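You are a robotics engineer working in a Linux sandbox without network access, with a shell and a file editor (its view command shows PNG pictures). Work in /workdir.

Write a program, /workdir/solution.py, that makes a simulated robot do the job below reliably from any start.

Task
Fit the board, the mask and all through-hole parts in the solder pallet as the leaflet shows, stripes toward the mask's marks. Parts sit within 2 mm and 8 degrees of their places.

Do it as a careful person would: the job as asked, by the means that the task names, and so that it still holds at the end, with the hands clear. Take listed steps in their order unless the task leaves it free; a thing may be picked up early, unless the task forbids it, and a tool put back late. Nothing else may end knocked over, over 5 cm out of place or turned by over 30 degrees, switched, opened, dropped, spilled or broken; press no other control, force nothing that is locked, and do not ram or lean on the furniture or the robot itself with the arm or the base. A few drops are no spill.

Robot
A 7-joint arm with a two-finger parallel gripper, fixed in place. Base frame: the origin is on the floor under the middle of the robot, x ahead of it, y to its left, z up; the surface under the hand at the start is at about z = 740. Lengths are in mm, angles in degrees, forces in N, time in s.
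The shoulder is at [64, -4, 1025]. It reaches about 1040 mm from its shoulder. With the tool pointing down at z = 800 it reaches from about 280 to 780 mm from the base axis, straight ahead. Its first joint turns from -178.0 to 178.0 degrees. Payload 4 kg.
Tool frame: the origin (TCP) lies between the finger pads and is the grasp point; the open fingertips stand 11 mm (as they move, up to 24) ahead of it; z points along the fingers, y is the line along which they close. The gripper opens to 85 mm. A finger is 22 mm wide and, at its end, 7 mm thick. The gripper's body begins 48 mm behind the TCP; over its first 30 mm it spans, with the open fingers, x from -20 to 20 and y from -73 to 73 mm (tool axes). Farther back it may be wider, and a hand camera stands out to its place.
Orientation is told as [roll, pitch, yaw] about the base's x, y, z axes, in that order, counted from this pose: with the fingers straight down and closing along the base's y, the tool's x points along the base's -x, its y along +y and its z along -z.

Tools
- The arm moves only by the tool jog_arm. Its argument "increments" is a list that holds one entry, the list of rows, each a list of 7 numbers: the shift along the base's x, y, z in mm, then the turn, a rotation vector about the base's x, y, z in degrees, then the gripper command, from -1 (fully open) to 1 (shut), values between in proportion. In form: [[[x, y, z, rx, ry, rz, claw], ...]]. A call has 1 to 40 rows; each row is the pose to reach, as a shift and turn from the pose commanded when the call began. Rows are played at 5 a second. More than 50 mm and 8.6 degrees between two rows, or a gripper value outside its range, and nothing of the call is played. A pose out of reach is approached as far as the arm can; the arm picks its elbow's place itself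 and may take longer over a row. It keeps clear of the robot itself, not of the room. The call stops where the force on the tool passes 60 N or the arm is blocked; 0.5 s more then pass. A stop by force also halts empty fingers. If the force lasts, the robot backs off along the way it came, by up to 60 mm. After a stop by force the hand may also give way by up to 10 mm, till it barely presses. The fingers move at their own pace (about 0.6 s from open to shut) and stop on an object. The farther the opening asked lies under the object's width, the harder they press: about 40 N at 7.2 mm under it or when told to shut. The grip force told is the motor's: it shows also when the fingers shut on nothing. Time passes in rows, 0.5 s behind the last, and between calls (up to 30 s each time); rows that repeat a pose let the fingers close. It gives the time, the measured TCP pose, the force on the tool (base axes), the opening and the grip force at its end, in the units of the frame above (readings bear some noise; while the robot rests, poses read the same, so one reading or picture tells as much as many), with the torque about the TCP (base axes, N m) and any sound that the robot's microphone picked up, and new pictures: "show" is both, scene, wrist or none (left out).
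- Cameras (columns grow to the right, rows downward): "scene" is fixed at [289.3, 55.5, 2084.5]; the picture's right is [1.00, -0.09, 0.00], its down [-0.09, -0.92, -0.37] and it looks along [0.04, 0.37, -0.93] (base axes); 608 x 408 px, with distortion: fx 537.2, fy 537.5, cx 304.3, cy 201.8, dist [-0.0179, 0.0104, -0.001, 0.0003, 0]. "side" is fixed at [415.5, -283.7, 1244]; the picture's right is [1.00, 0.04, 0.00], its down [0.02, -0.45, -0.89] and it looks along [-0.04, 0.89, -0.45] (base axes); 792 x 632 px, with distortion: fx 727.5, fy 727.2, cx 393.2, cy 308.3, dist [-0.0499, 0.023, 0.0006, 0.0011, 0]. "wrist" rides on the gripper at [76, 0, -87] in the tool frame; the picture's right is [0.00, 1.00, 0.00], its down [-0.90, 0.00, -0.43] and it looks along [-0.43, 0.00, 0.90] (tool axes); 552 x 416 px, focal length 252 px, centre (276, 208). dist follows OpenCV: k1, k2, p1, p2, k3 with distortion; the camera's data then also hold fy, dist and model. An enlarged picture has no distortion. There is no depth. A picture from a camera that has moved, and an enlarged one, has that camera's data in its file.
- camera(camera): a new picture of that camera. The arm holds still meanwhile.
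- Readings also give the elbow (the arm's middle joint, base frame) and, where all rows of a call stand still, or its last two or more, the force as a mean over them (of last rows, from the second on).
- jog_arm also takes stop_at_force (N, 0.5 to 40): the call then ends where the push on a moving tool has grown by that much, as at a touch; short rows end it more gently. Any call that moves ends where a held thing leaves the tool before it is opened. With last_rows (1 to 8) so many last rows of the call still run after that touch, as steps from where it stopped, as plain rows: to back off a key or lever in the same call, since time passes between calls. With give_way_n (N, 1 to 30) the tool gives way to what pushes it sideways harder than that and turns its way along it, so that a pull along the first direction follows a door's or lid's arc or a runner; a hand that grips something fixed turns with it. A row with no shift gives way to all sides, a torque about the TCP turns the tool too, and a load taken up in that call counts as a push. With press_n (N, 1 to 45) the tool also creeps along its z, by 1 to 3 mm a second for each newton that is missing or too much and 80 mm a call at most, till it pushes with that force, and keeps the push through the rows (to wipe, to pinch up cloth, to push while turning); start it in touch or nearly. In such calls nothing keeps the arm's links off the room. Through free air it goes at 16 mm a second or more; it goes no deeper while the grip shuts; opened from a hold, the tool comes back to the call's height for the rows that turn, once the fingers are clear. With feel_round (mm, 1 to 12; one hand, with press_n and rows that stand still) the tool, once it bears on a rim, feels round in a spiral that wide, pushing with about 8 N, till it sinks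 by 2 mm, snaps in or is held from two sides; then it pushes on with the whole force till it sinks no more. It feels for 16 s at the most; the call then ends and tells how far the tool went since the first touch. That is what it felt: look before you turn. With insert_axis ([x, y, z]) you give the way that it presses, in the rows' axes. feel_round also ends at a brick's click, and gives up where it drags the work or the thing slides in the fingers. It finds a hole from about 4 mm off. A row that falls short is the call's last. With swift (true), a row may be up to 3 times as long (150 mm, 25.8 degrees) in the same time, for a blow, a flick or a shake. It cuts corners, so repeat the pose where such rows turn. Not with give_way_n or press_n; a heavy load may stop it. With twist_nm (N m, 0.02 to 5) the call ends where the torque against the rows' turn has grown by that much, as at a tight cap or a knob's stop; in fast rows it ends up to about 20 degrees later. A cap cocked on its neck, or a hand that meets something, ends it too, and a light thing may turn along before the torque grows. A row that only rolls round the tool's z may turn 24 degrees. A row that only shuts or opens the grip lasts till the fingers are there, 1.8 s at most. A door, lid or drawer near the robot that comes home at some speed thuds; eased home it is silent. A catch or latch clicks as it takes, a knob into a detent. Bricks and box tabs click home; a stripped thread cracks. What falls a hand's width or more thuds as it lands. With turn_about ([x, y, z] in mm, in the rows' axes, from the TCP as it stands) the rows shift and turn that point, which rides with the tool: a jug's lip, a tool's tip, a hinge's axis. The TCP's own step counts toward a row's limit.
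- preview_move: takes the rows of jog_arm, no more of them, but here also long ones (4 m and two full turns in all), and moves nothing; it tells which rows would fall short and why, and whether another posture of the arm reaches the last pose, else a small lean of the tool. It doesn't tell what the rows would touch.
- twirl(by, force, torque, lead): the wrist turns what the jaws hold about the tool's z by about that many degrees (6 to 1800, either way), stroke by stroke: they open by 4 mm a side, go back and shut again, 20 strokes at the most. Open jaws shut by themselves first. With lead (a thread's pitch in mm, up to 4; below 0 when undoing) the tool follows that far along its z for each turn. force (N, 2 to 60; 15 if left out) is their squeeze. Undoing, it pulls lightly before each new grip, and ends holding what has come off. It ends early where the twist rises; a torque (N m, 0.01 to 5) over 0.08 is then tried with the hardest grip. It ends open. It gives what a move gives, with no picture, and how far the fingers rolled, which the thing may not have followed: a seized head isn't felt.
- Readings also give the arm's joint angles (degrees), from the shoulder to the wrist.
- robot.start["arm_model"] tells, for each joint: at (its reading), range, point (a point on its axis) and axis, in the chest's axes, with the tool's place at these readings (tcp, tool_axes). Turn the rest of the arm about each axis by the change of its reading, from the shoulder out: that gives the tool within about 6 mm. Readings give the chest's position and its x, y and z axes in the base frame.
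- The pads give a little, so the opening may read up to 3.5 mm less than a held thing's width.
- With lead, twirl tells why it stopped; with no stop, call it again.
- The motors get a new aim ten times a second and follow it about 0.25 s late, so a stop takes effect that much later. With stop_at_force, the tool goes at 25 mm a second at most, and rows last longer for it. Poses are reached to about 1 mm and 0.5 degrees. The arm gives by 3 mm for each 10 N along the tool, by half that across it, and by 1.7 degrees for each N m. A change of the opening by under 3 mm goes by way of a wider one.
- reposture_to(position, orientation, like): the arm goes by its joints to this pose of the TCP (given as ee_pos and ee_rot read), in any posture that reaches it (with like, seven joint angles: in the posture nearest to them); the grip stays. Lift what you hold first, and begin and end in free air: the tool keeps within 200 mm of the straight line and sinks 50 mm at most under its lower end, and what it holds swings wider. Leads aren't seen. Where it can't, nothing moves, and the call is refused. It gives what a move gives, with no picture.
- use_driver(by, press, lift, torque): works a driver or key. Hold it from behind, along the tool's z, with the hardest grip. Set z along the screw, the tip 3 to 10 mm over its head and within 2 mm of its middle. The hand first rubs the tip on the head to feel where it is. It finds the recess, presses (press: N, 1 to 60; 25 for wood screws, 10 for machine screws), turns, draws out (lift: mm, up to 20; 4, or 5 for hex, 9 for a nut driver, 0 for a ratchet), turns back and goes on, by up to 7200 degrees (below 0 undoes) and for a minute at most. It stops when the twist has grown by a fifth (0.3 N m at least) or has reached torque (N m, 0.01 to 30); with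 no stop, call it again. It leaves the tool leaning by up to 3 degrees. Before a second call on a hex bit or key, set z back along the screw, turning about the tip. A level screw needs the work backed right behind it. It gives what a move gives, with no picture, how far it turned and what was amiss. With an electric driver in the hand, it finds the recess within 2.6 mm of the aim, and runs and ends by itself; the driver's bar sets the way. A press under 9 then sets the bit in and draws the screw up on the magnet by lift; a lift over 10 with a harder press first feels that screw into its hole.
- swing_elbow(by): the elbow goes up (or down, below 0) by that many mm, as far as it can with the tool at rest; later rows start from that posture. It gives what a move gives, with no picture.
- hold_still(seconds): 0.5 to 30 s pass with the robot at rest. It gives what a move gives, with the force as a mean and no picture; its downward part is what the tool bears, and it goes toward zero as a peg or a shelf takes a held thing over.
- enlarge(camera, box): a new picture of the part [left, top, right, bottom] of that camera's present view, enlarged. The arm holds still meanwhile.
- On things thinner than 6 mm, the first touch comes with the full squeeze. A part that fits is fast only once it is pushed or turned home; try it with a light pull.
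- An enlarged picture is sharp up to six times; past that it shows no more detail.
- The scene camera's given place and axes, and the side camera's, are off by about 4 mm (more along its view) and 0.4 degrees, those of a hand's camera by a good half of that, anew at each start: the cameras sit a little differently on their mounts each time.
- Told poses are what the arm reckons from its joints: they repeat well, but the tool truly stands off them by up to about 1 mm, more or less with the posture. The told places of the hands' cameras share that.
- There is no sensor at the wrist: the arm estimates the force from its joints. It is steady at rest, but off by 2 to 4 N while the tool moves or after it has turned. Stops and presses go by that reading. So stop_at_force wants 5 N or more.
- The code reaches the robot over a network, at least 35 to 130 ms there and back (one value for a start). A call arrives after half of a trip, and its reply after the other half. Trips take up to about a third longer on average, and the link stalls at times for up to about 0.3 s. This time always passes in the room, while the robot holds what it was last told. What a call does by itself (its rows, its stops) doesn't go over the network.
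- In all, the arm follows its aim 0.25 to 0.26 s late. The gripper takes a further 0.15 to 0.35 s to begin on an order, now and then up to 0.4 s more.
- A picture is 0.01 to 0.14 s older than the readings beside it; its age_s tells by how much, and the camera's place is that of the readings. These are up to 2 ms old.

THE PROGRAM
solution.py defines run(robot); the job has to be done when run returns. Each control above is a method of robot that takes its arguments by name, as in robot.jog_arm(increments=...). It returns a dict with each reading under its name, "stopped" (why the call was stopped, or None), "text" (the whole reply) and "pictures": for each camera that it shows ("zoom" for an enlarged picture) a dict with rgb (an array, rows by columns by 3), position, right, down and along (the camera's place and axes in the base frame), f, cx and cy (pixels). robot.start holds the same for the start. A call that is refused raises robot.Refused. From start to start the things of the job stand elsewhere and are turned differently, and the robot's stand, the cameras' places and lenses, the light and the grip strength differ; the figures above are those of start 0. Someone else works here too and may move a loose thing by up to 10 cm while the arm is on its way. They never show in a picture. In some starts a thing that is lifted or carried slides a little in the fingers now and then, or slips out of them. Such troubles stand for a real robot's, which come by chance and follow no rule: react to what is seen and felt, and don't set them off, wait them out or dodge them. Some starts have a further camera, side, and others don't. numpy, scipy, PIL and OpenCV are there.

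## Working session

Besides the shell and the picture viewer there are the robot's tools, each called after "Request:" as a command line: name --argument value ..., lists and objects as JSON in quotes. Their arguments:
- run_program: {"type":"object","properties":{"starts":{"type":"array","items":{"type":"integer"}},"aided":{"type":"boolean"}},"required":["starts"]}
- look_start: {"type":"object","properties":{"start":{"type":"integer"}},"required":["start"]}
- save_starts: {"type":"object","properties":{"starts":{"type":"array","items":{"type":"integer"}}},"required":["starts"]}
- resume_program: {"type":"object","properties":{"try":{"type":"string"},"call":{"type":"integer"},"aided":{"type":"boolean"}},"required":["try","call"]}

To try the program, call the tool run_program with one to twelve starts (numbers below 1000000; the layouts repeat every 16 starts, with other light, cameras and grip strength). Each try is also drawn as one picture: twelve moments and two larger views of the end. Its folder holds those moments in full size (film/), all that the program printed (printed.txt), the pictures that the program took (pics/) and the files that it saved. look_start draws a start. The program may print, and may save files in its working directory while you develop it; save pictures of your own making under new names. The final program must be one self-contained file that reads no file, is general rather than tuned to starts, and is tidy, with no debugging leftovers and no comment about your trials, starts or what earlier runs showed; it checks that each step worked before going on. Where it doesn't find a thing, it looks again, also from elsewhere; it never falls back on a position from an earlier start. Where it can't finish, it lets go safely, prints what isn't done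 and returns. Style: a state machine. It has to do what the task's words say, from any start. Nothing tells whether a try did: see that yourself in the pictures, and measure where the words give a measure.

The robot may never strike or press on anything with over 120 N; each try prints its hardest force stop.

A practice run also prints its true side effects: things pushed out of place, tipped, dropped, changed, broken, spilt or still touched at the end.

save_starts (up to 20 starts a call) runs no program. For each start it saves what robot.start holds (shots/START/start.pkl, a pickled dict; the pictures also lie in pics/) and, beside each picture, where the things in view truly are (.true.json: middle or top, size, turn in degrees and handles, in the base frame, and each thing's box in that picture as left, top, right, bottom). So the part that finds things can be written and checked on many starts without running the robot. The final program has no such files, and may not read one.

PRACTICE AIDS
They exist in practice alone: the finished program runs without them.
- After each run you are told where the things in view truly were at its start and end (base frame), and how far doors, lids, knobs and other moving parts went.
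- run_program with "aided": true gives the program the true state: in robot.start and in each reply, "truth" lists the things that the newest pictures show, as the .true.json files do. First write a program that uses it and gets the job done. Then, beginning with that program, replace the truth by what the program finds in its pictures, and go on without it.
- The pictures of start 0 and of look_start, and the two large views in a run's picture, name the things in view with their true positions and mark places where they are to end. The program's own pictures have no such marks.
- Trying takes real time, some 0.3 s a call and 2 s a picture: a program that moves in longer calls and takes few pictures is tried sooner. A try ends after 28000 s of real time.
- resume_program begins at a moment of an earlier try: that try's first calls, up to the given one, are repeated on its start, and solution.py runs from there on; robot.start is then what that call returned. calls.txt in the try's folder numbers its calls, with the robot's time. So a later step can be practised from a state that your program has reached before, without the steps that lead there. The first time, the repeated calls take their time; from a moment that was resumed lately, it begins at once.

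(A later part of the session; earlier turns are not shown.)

View /workdir/v/a1.png

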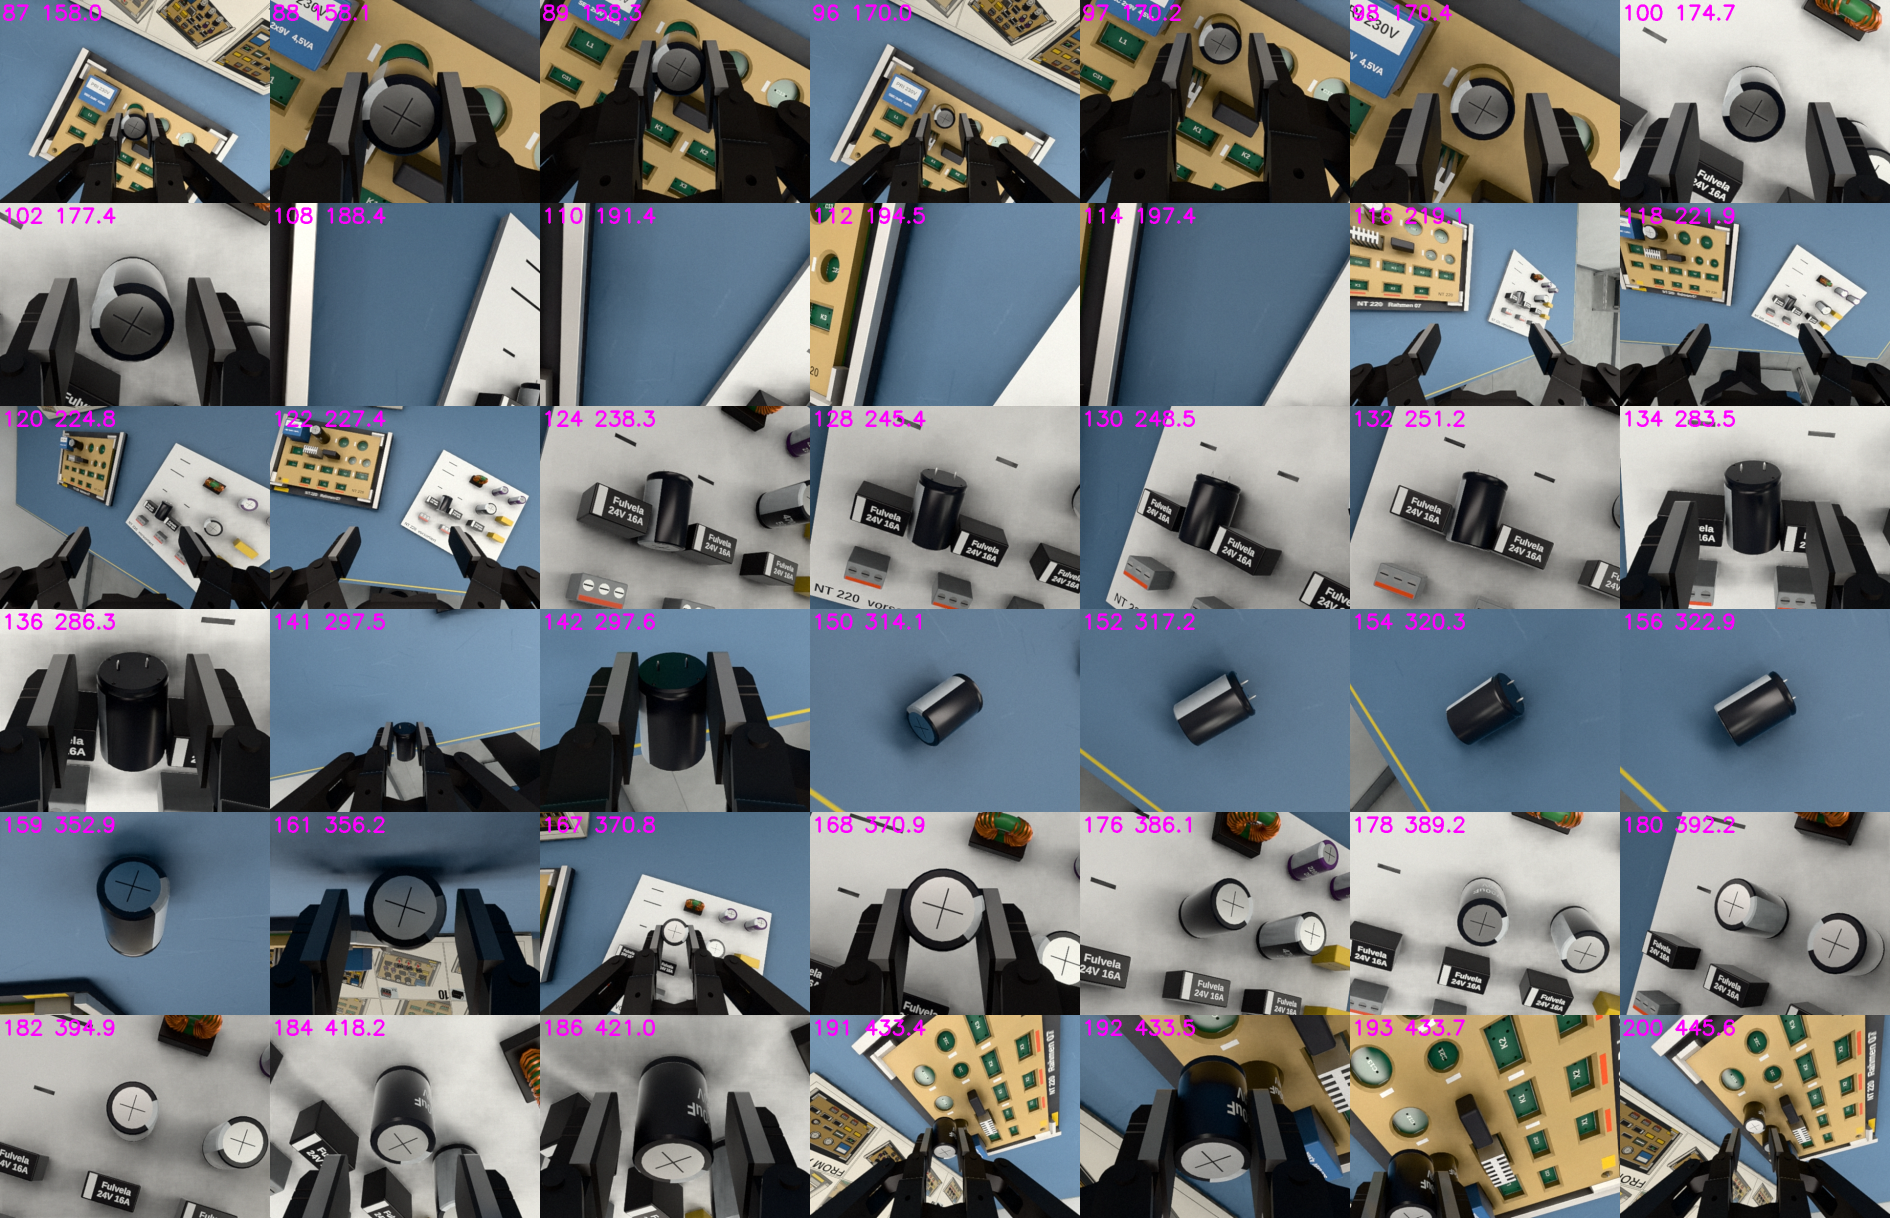

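View /workdir/v/a2.png

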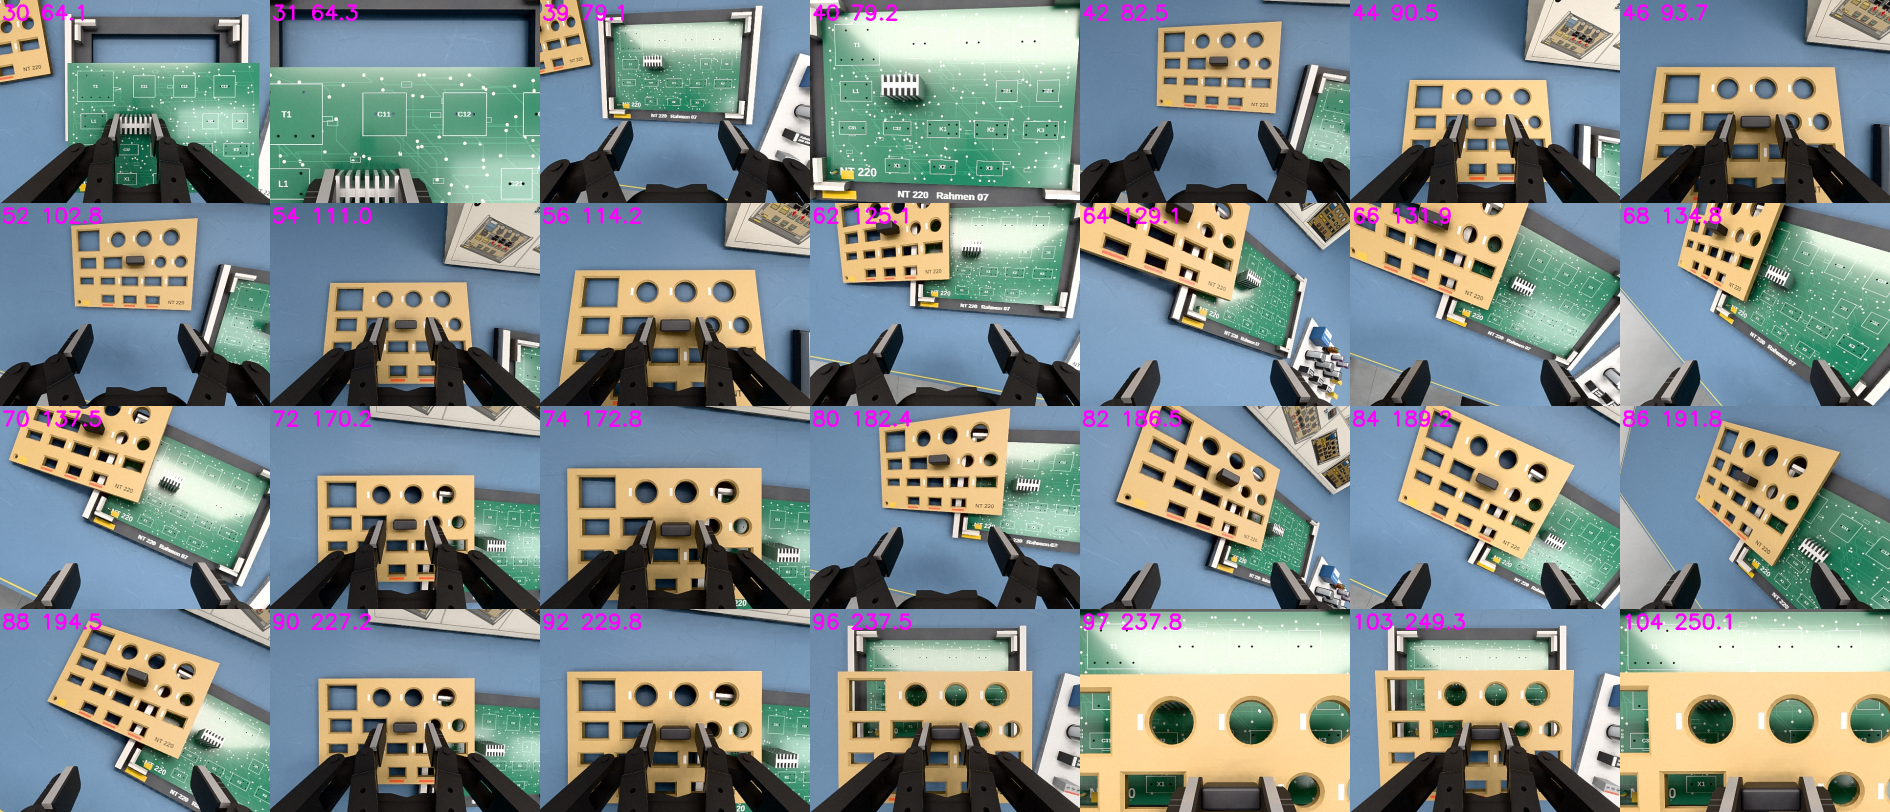

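View /workdir/v/a3.png

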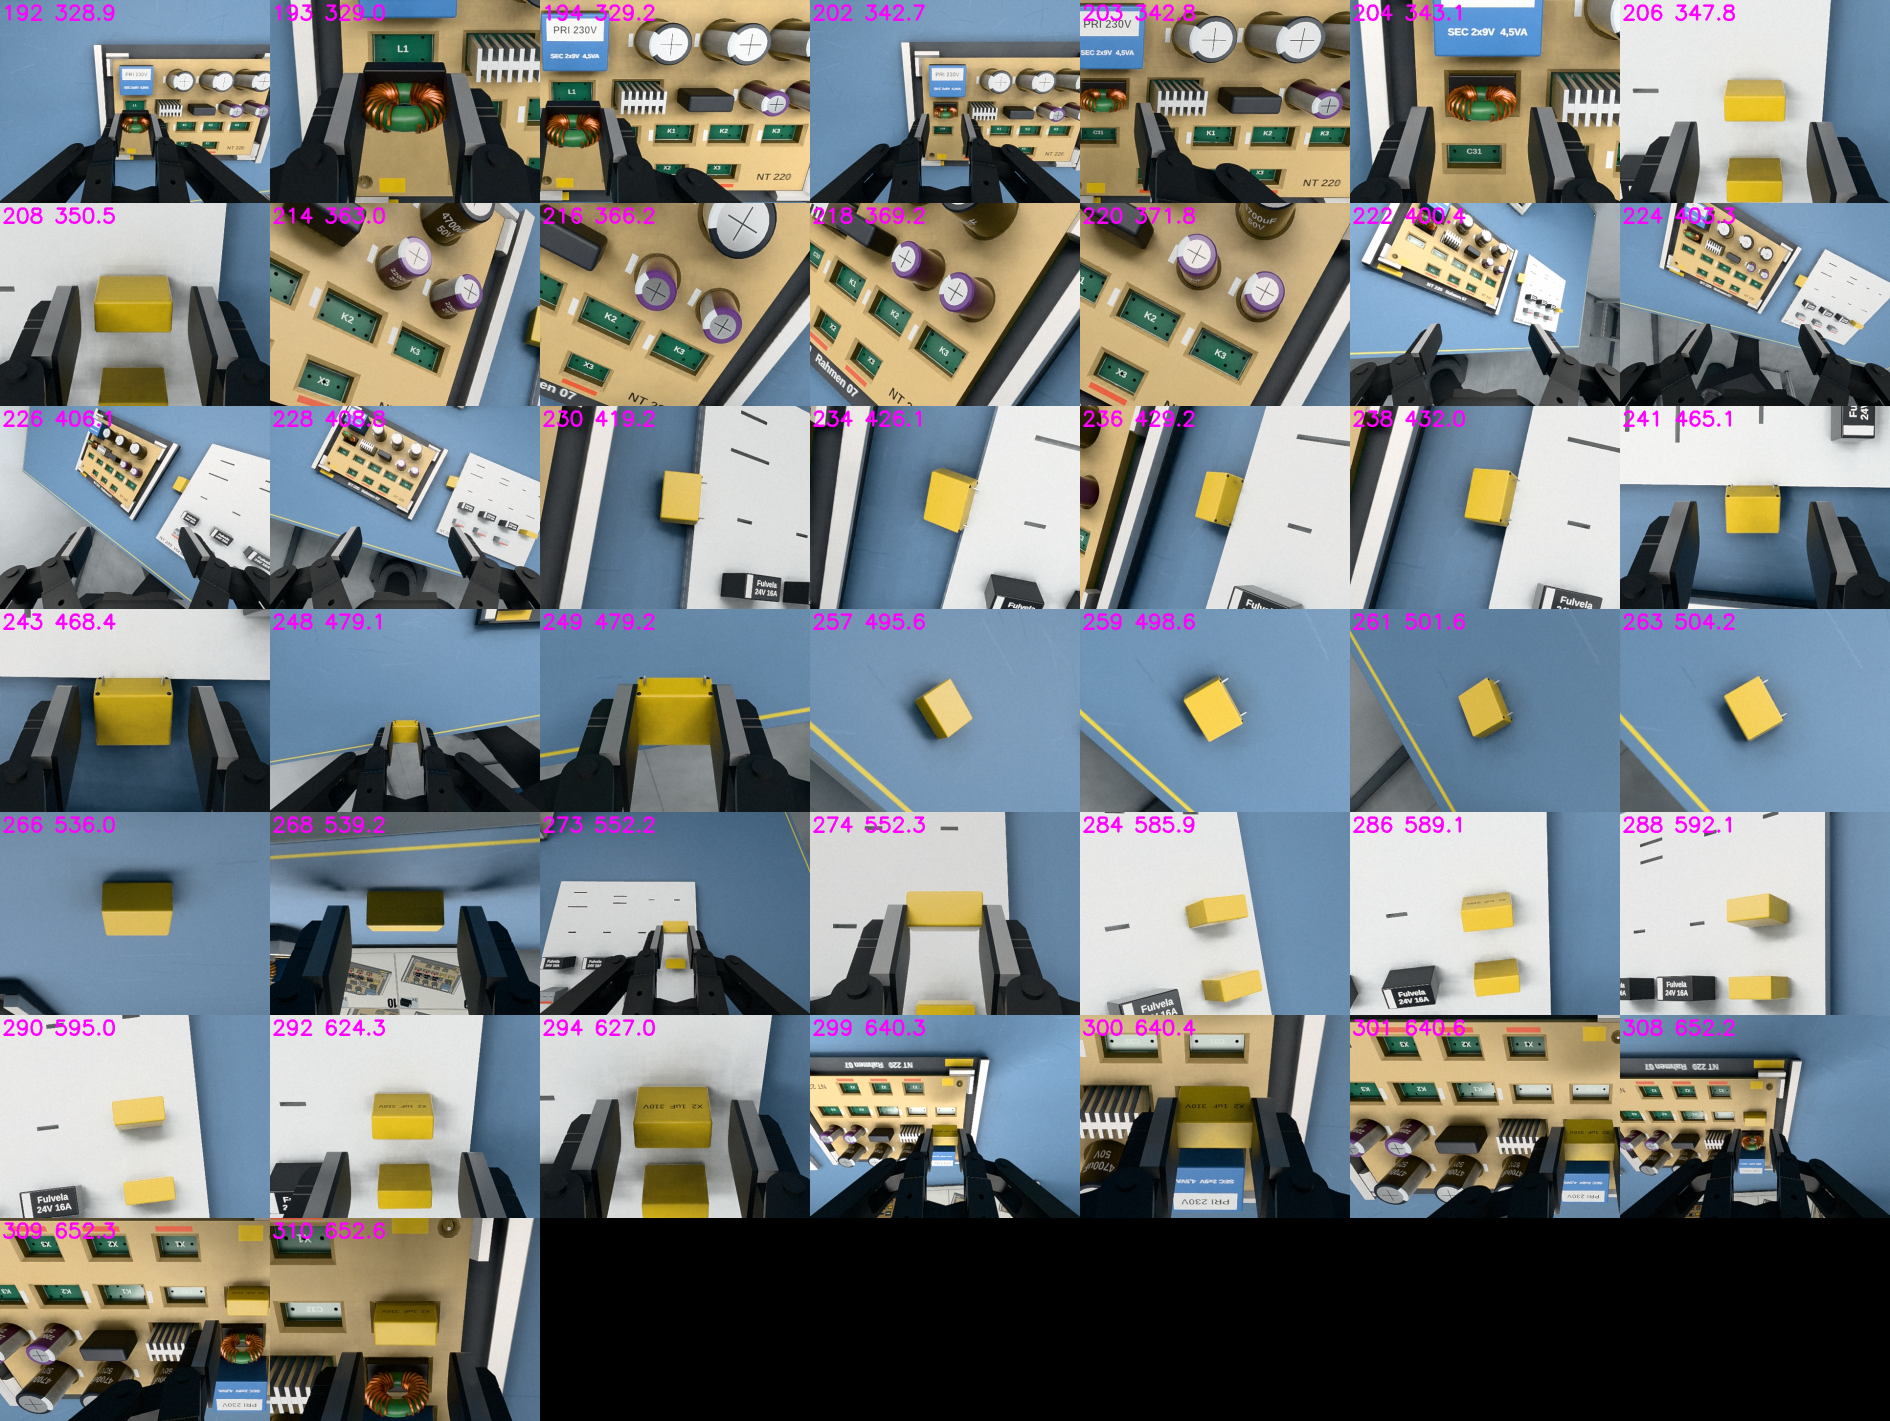

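View /workdir/v/a4.png

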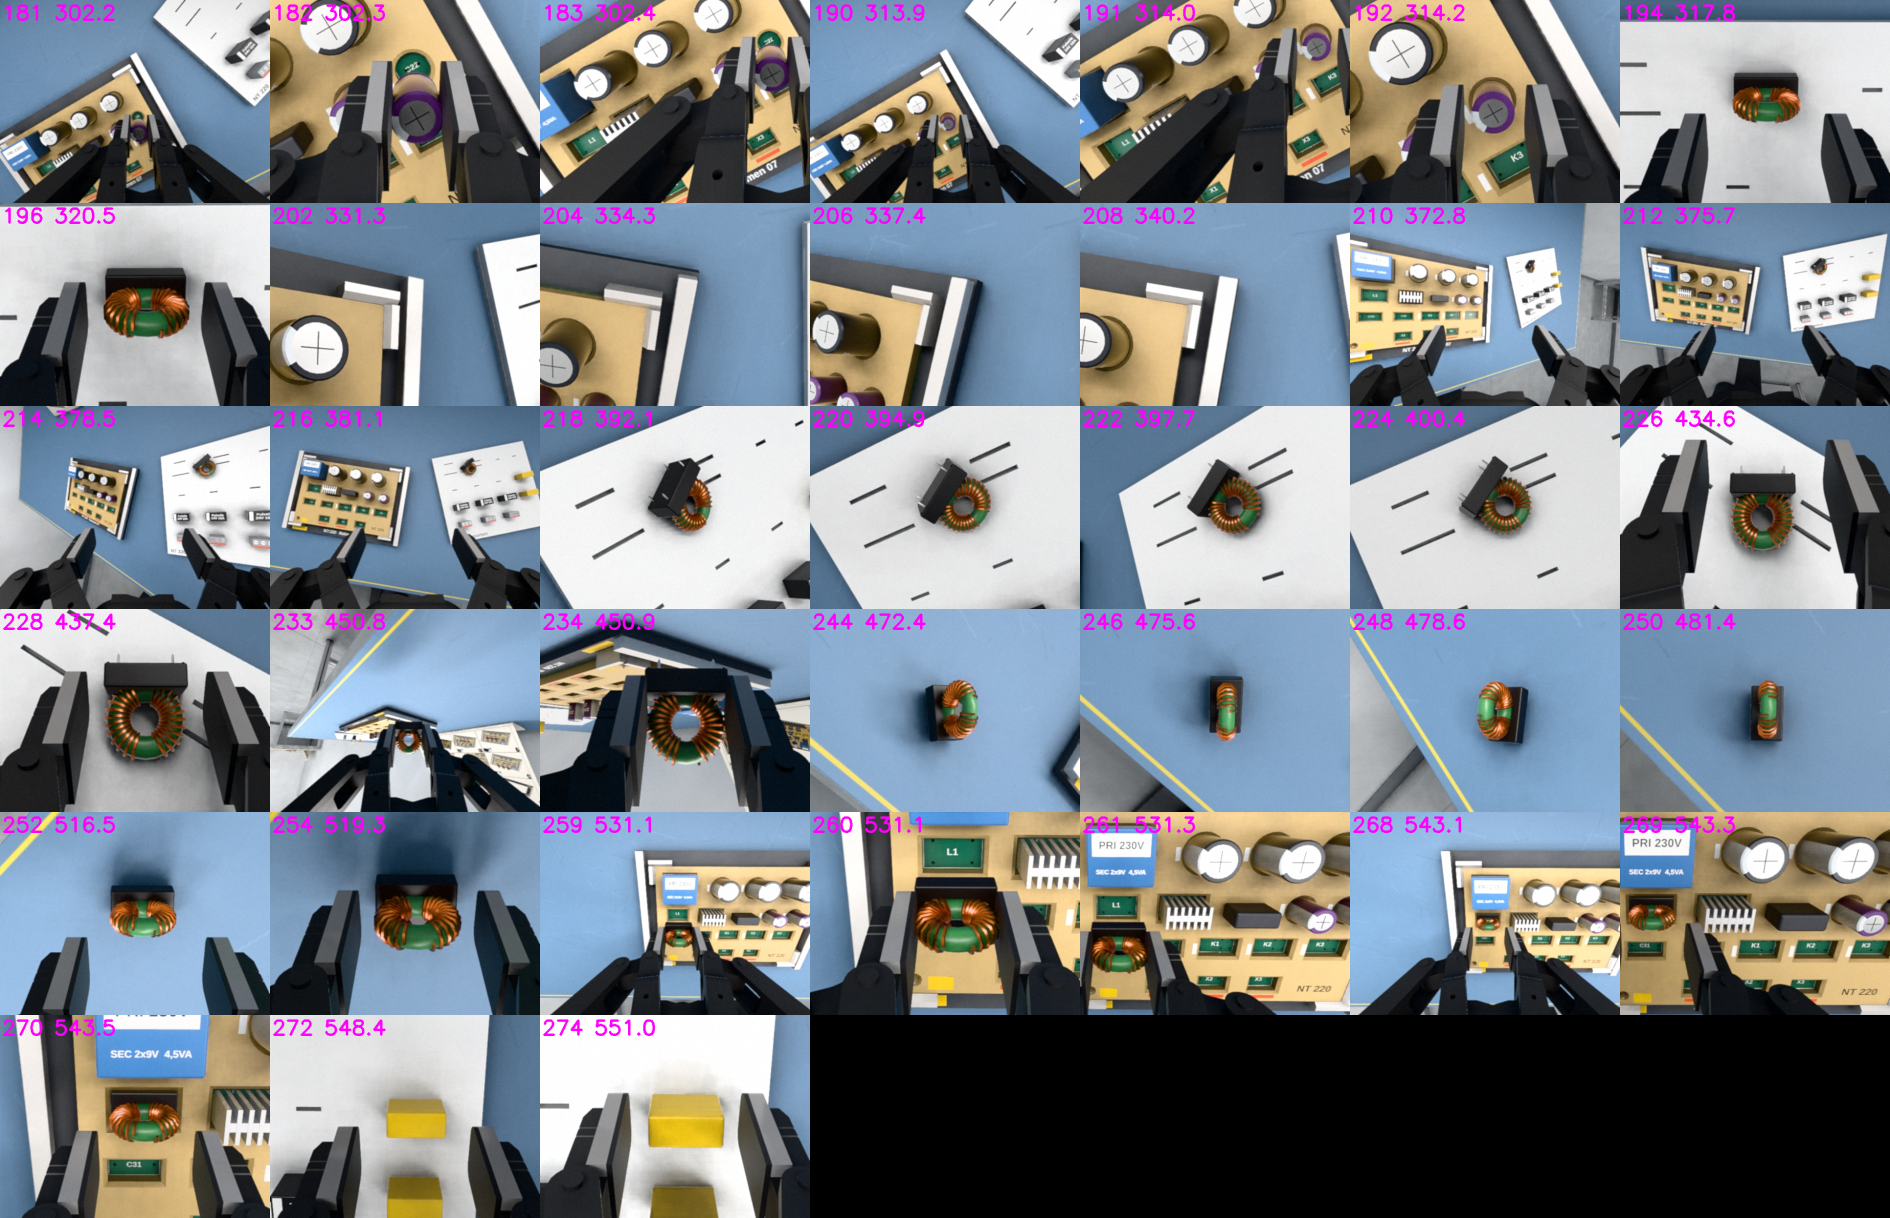

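View /workdir/v/a5.png

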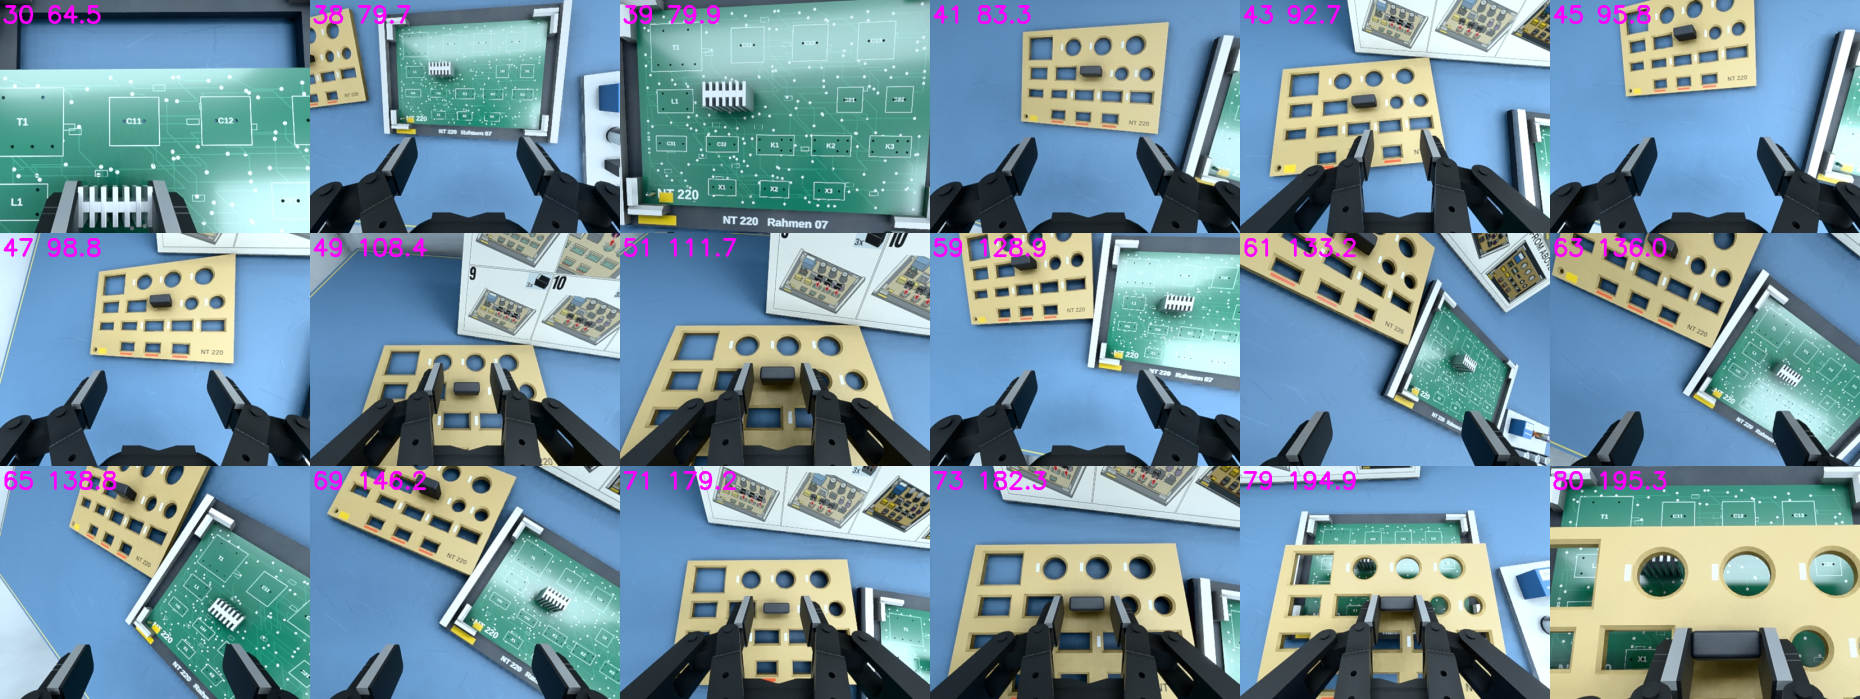

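View /workdir/v/a6.png

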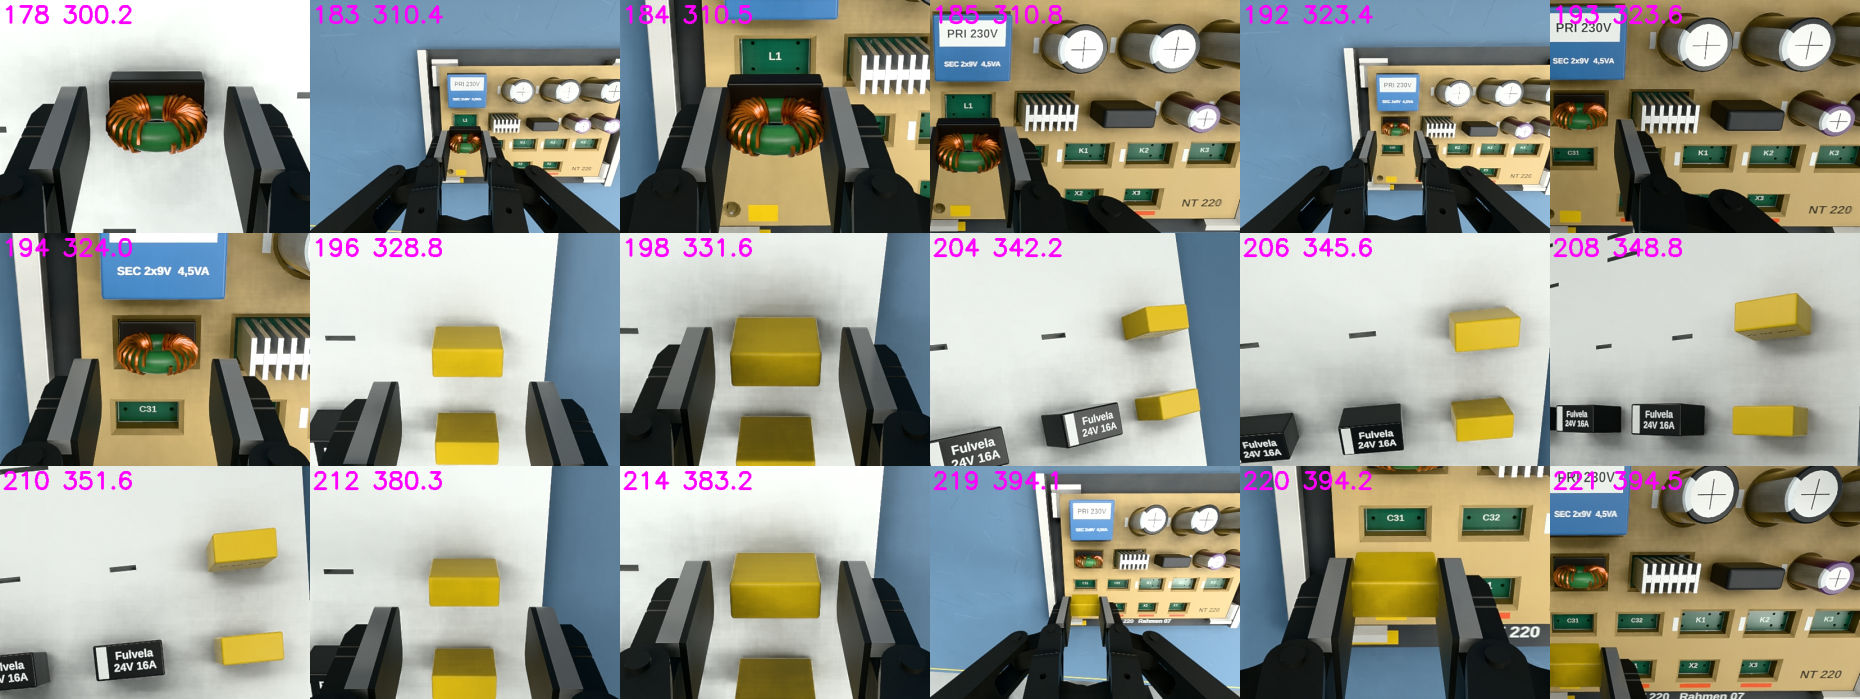

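View /workdir/v/a7.png

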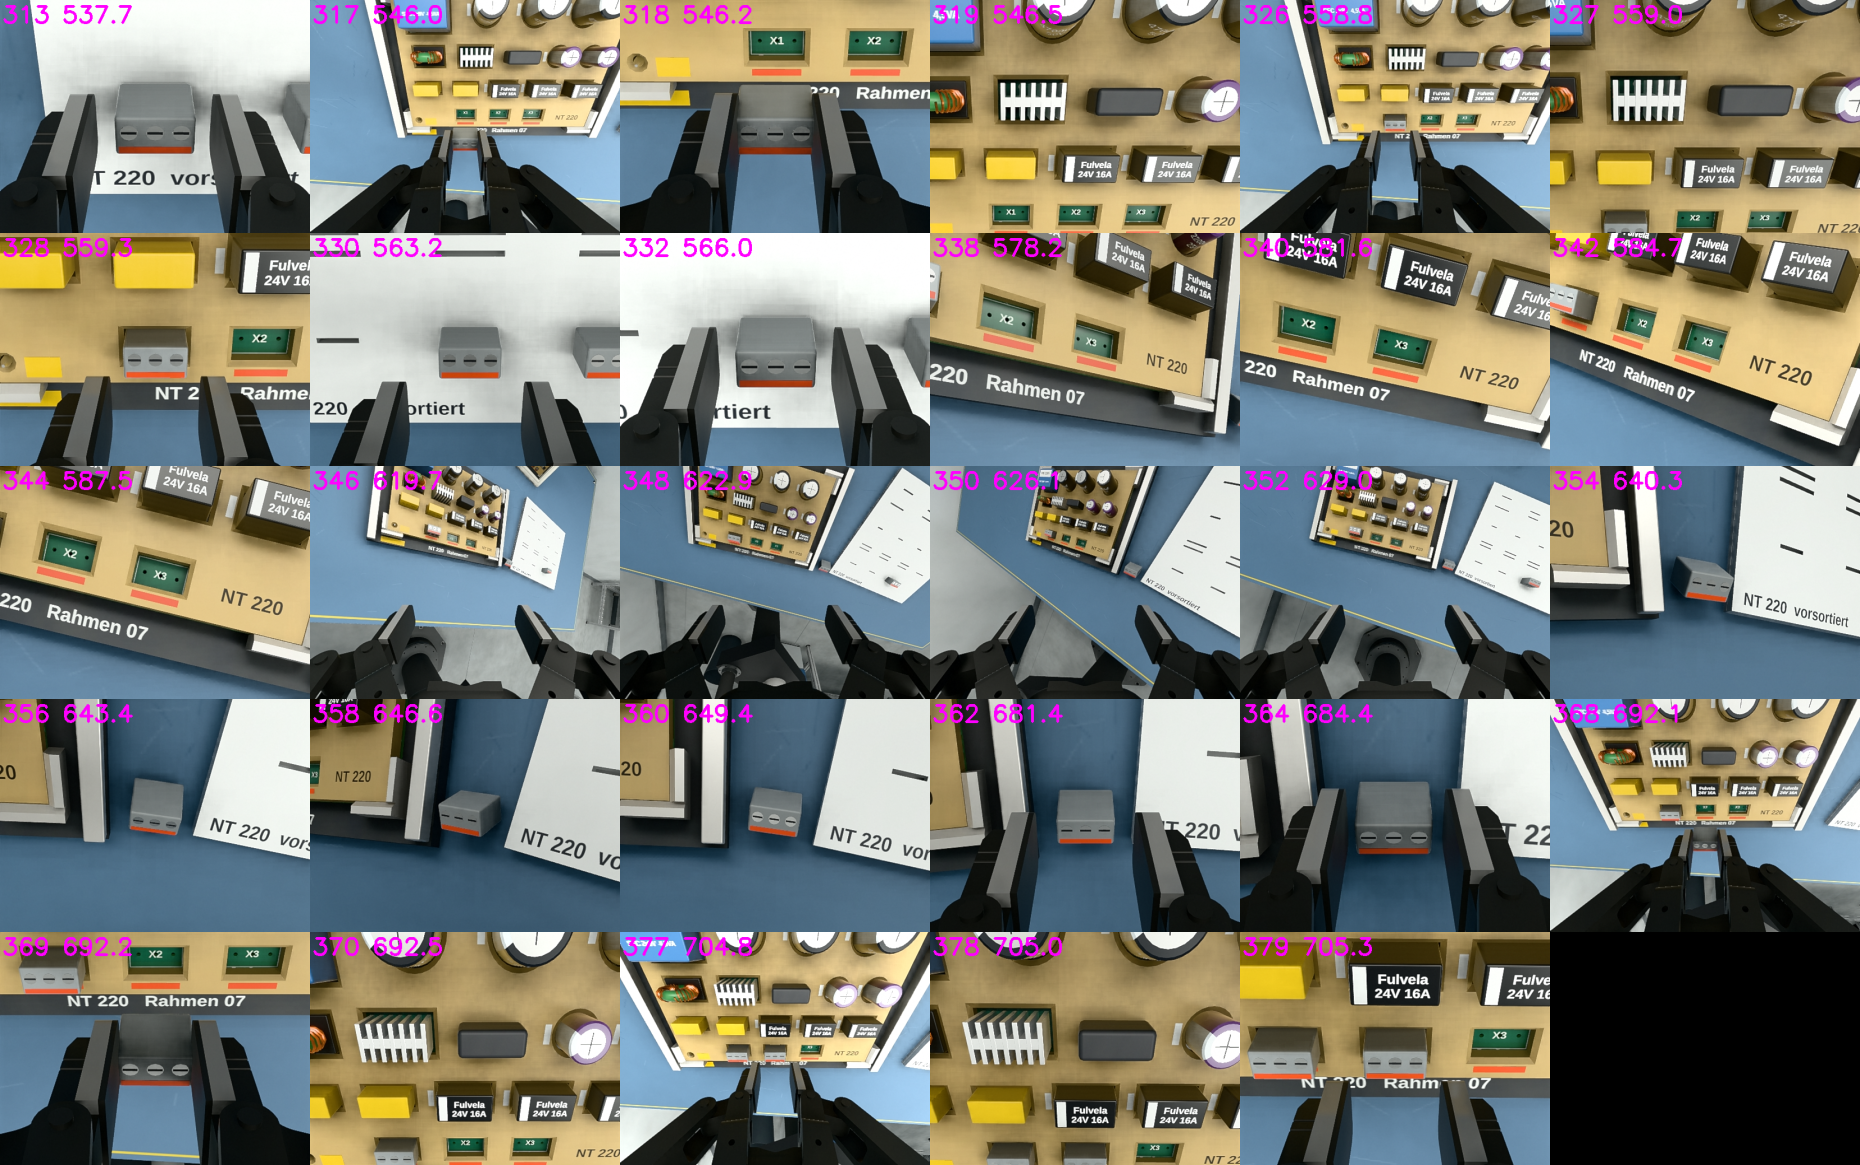

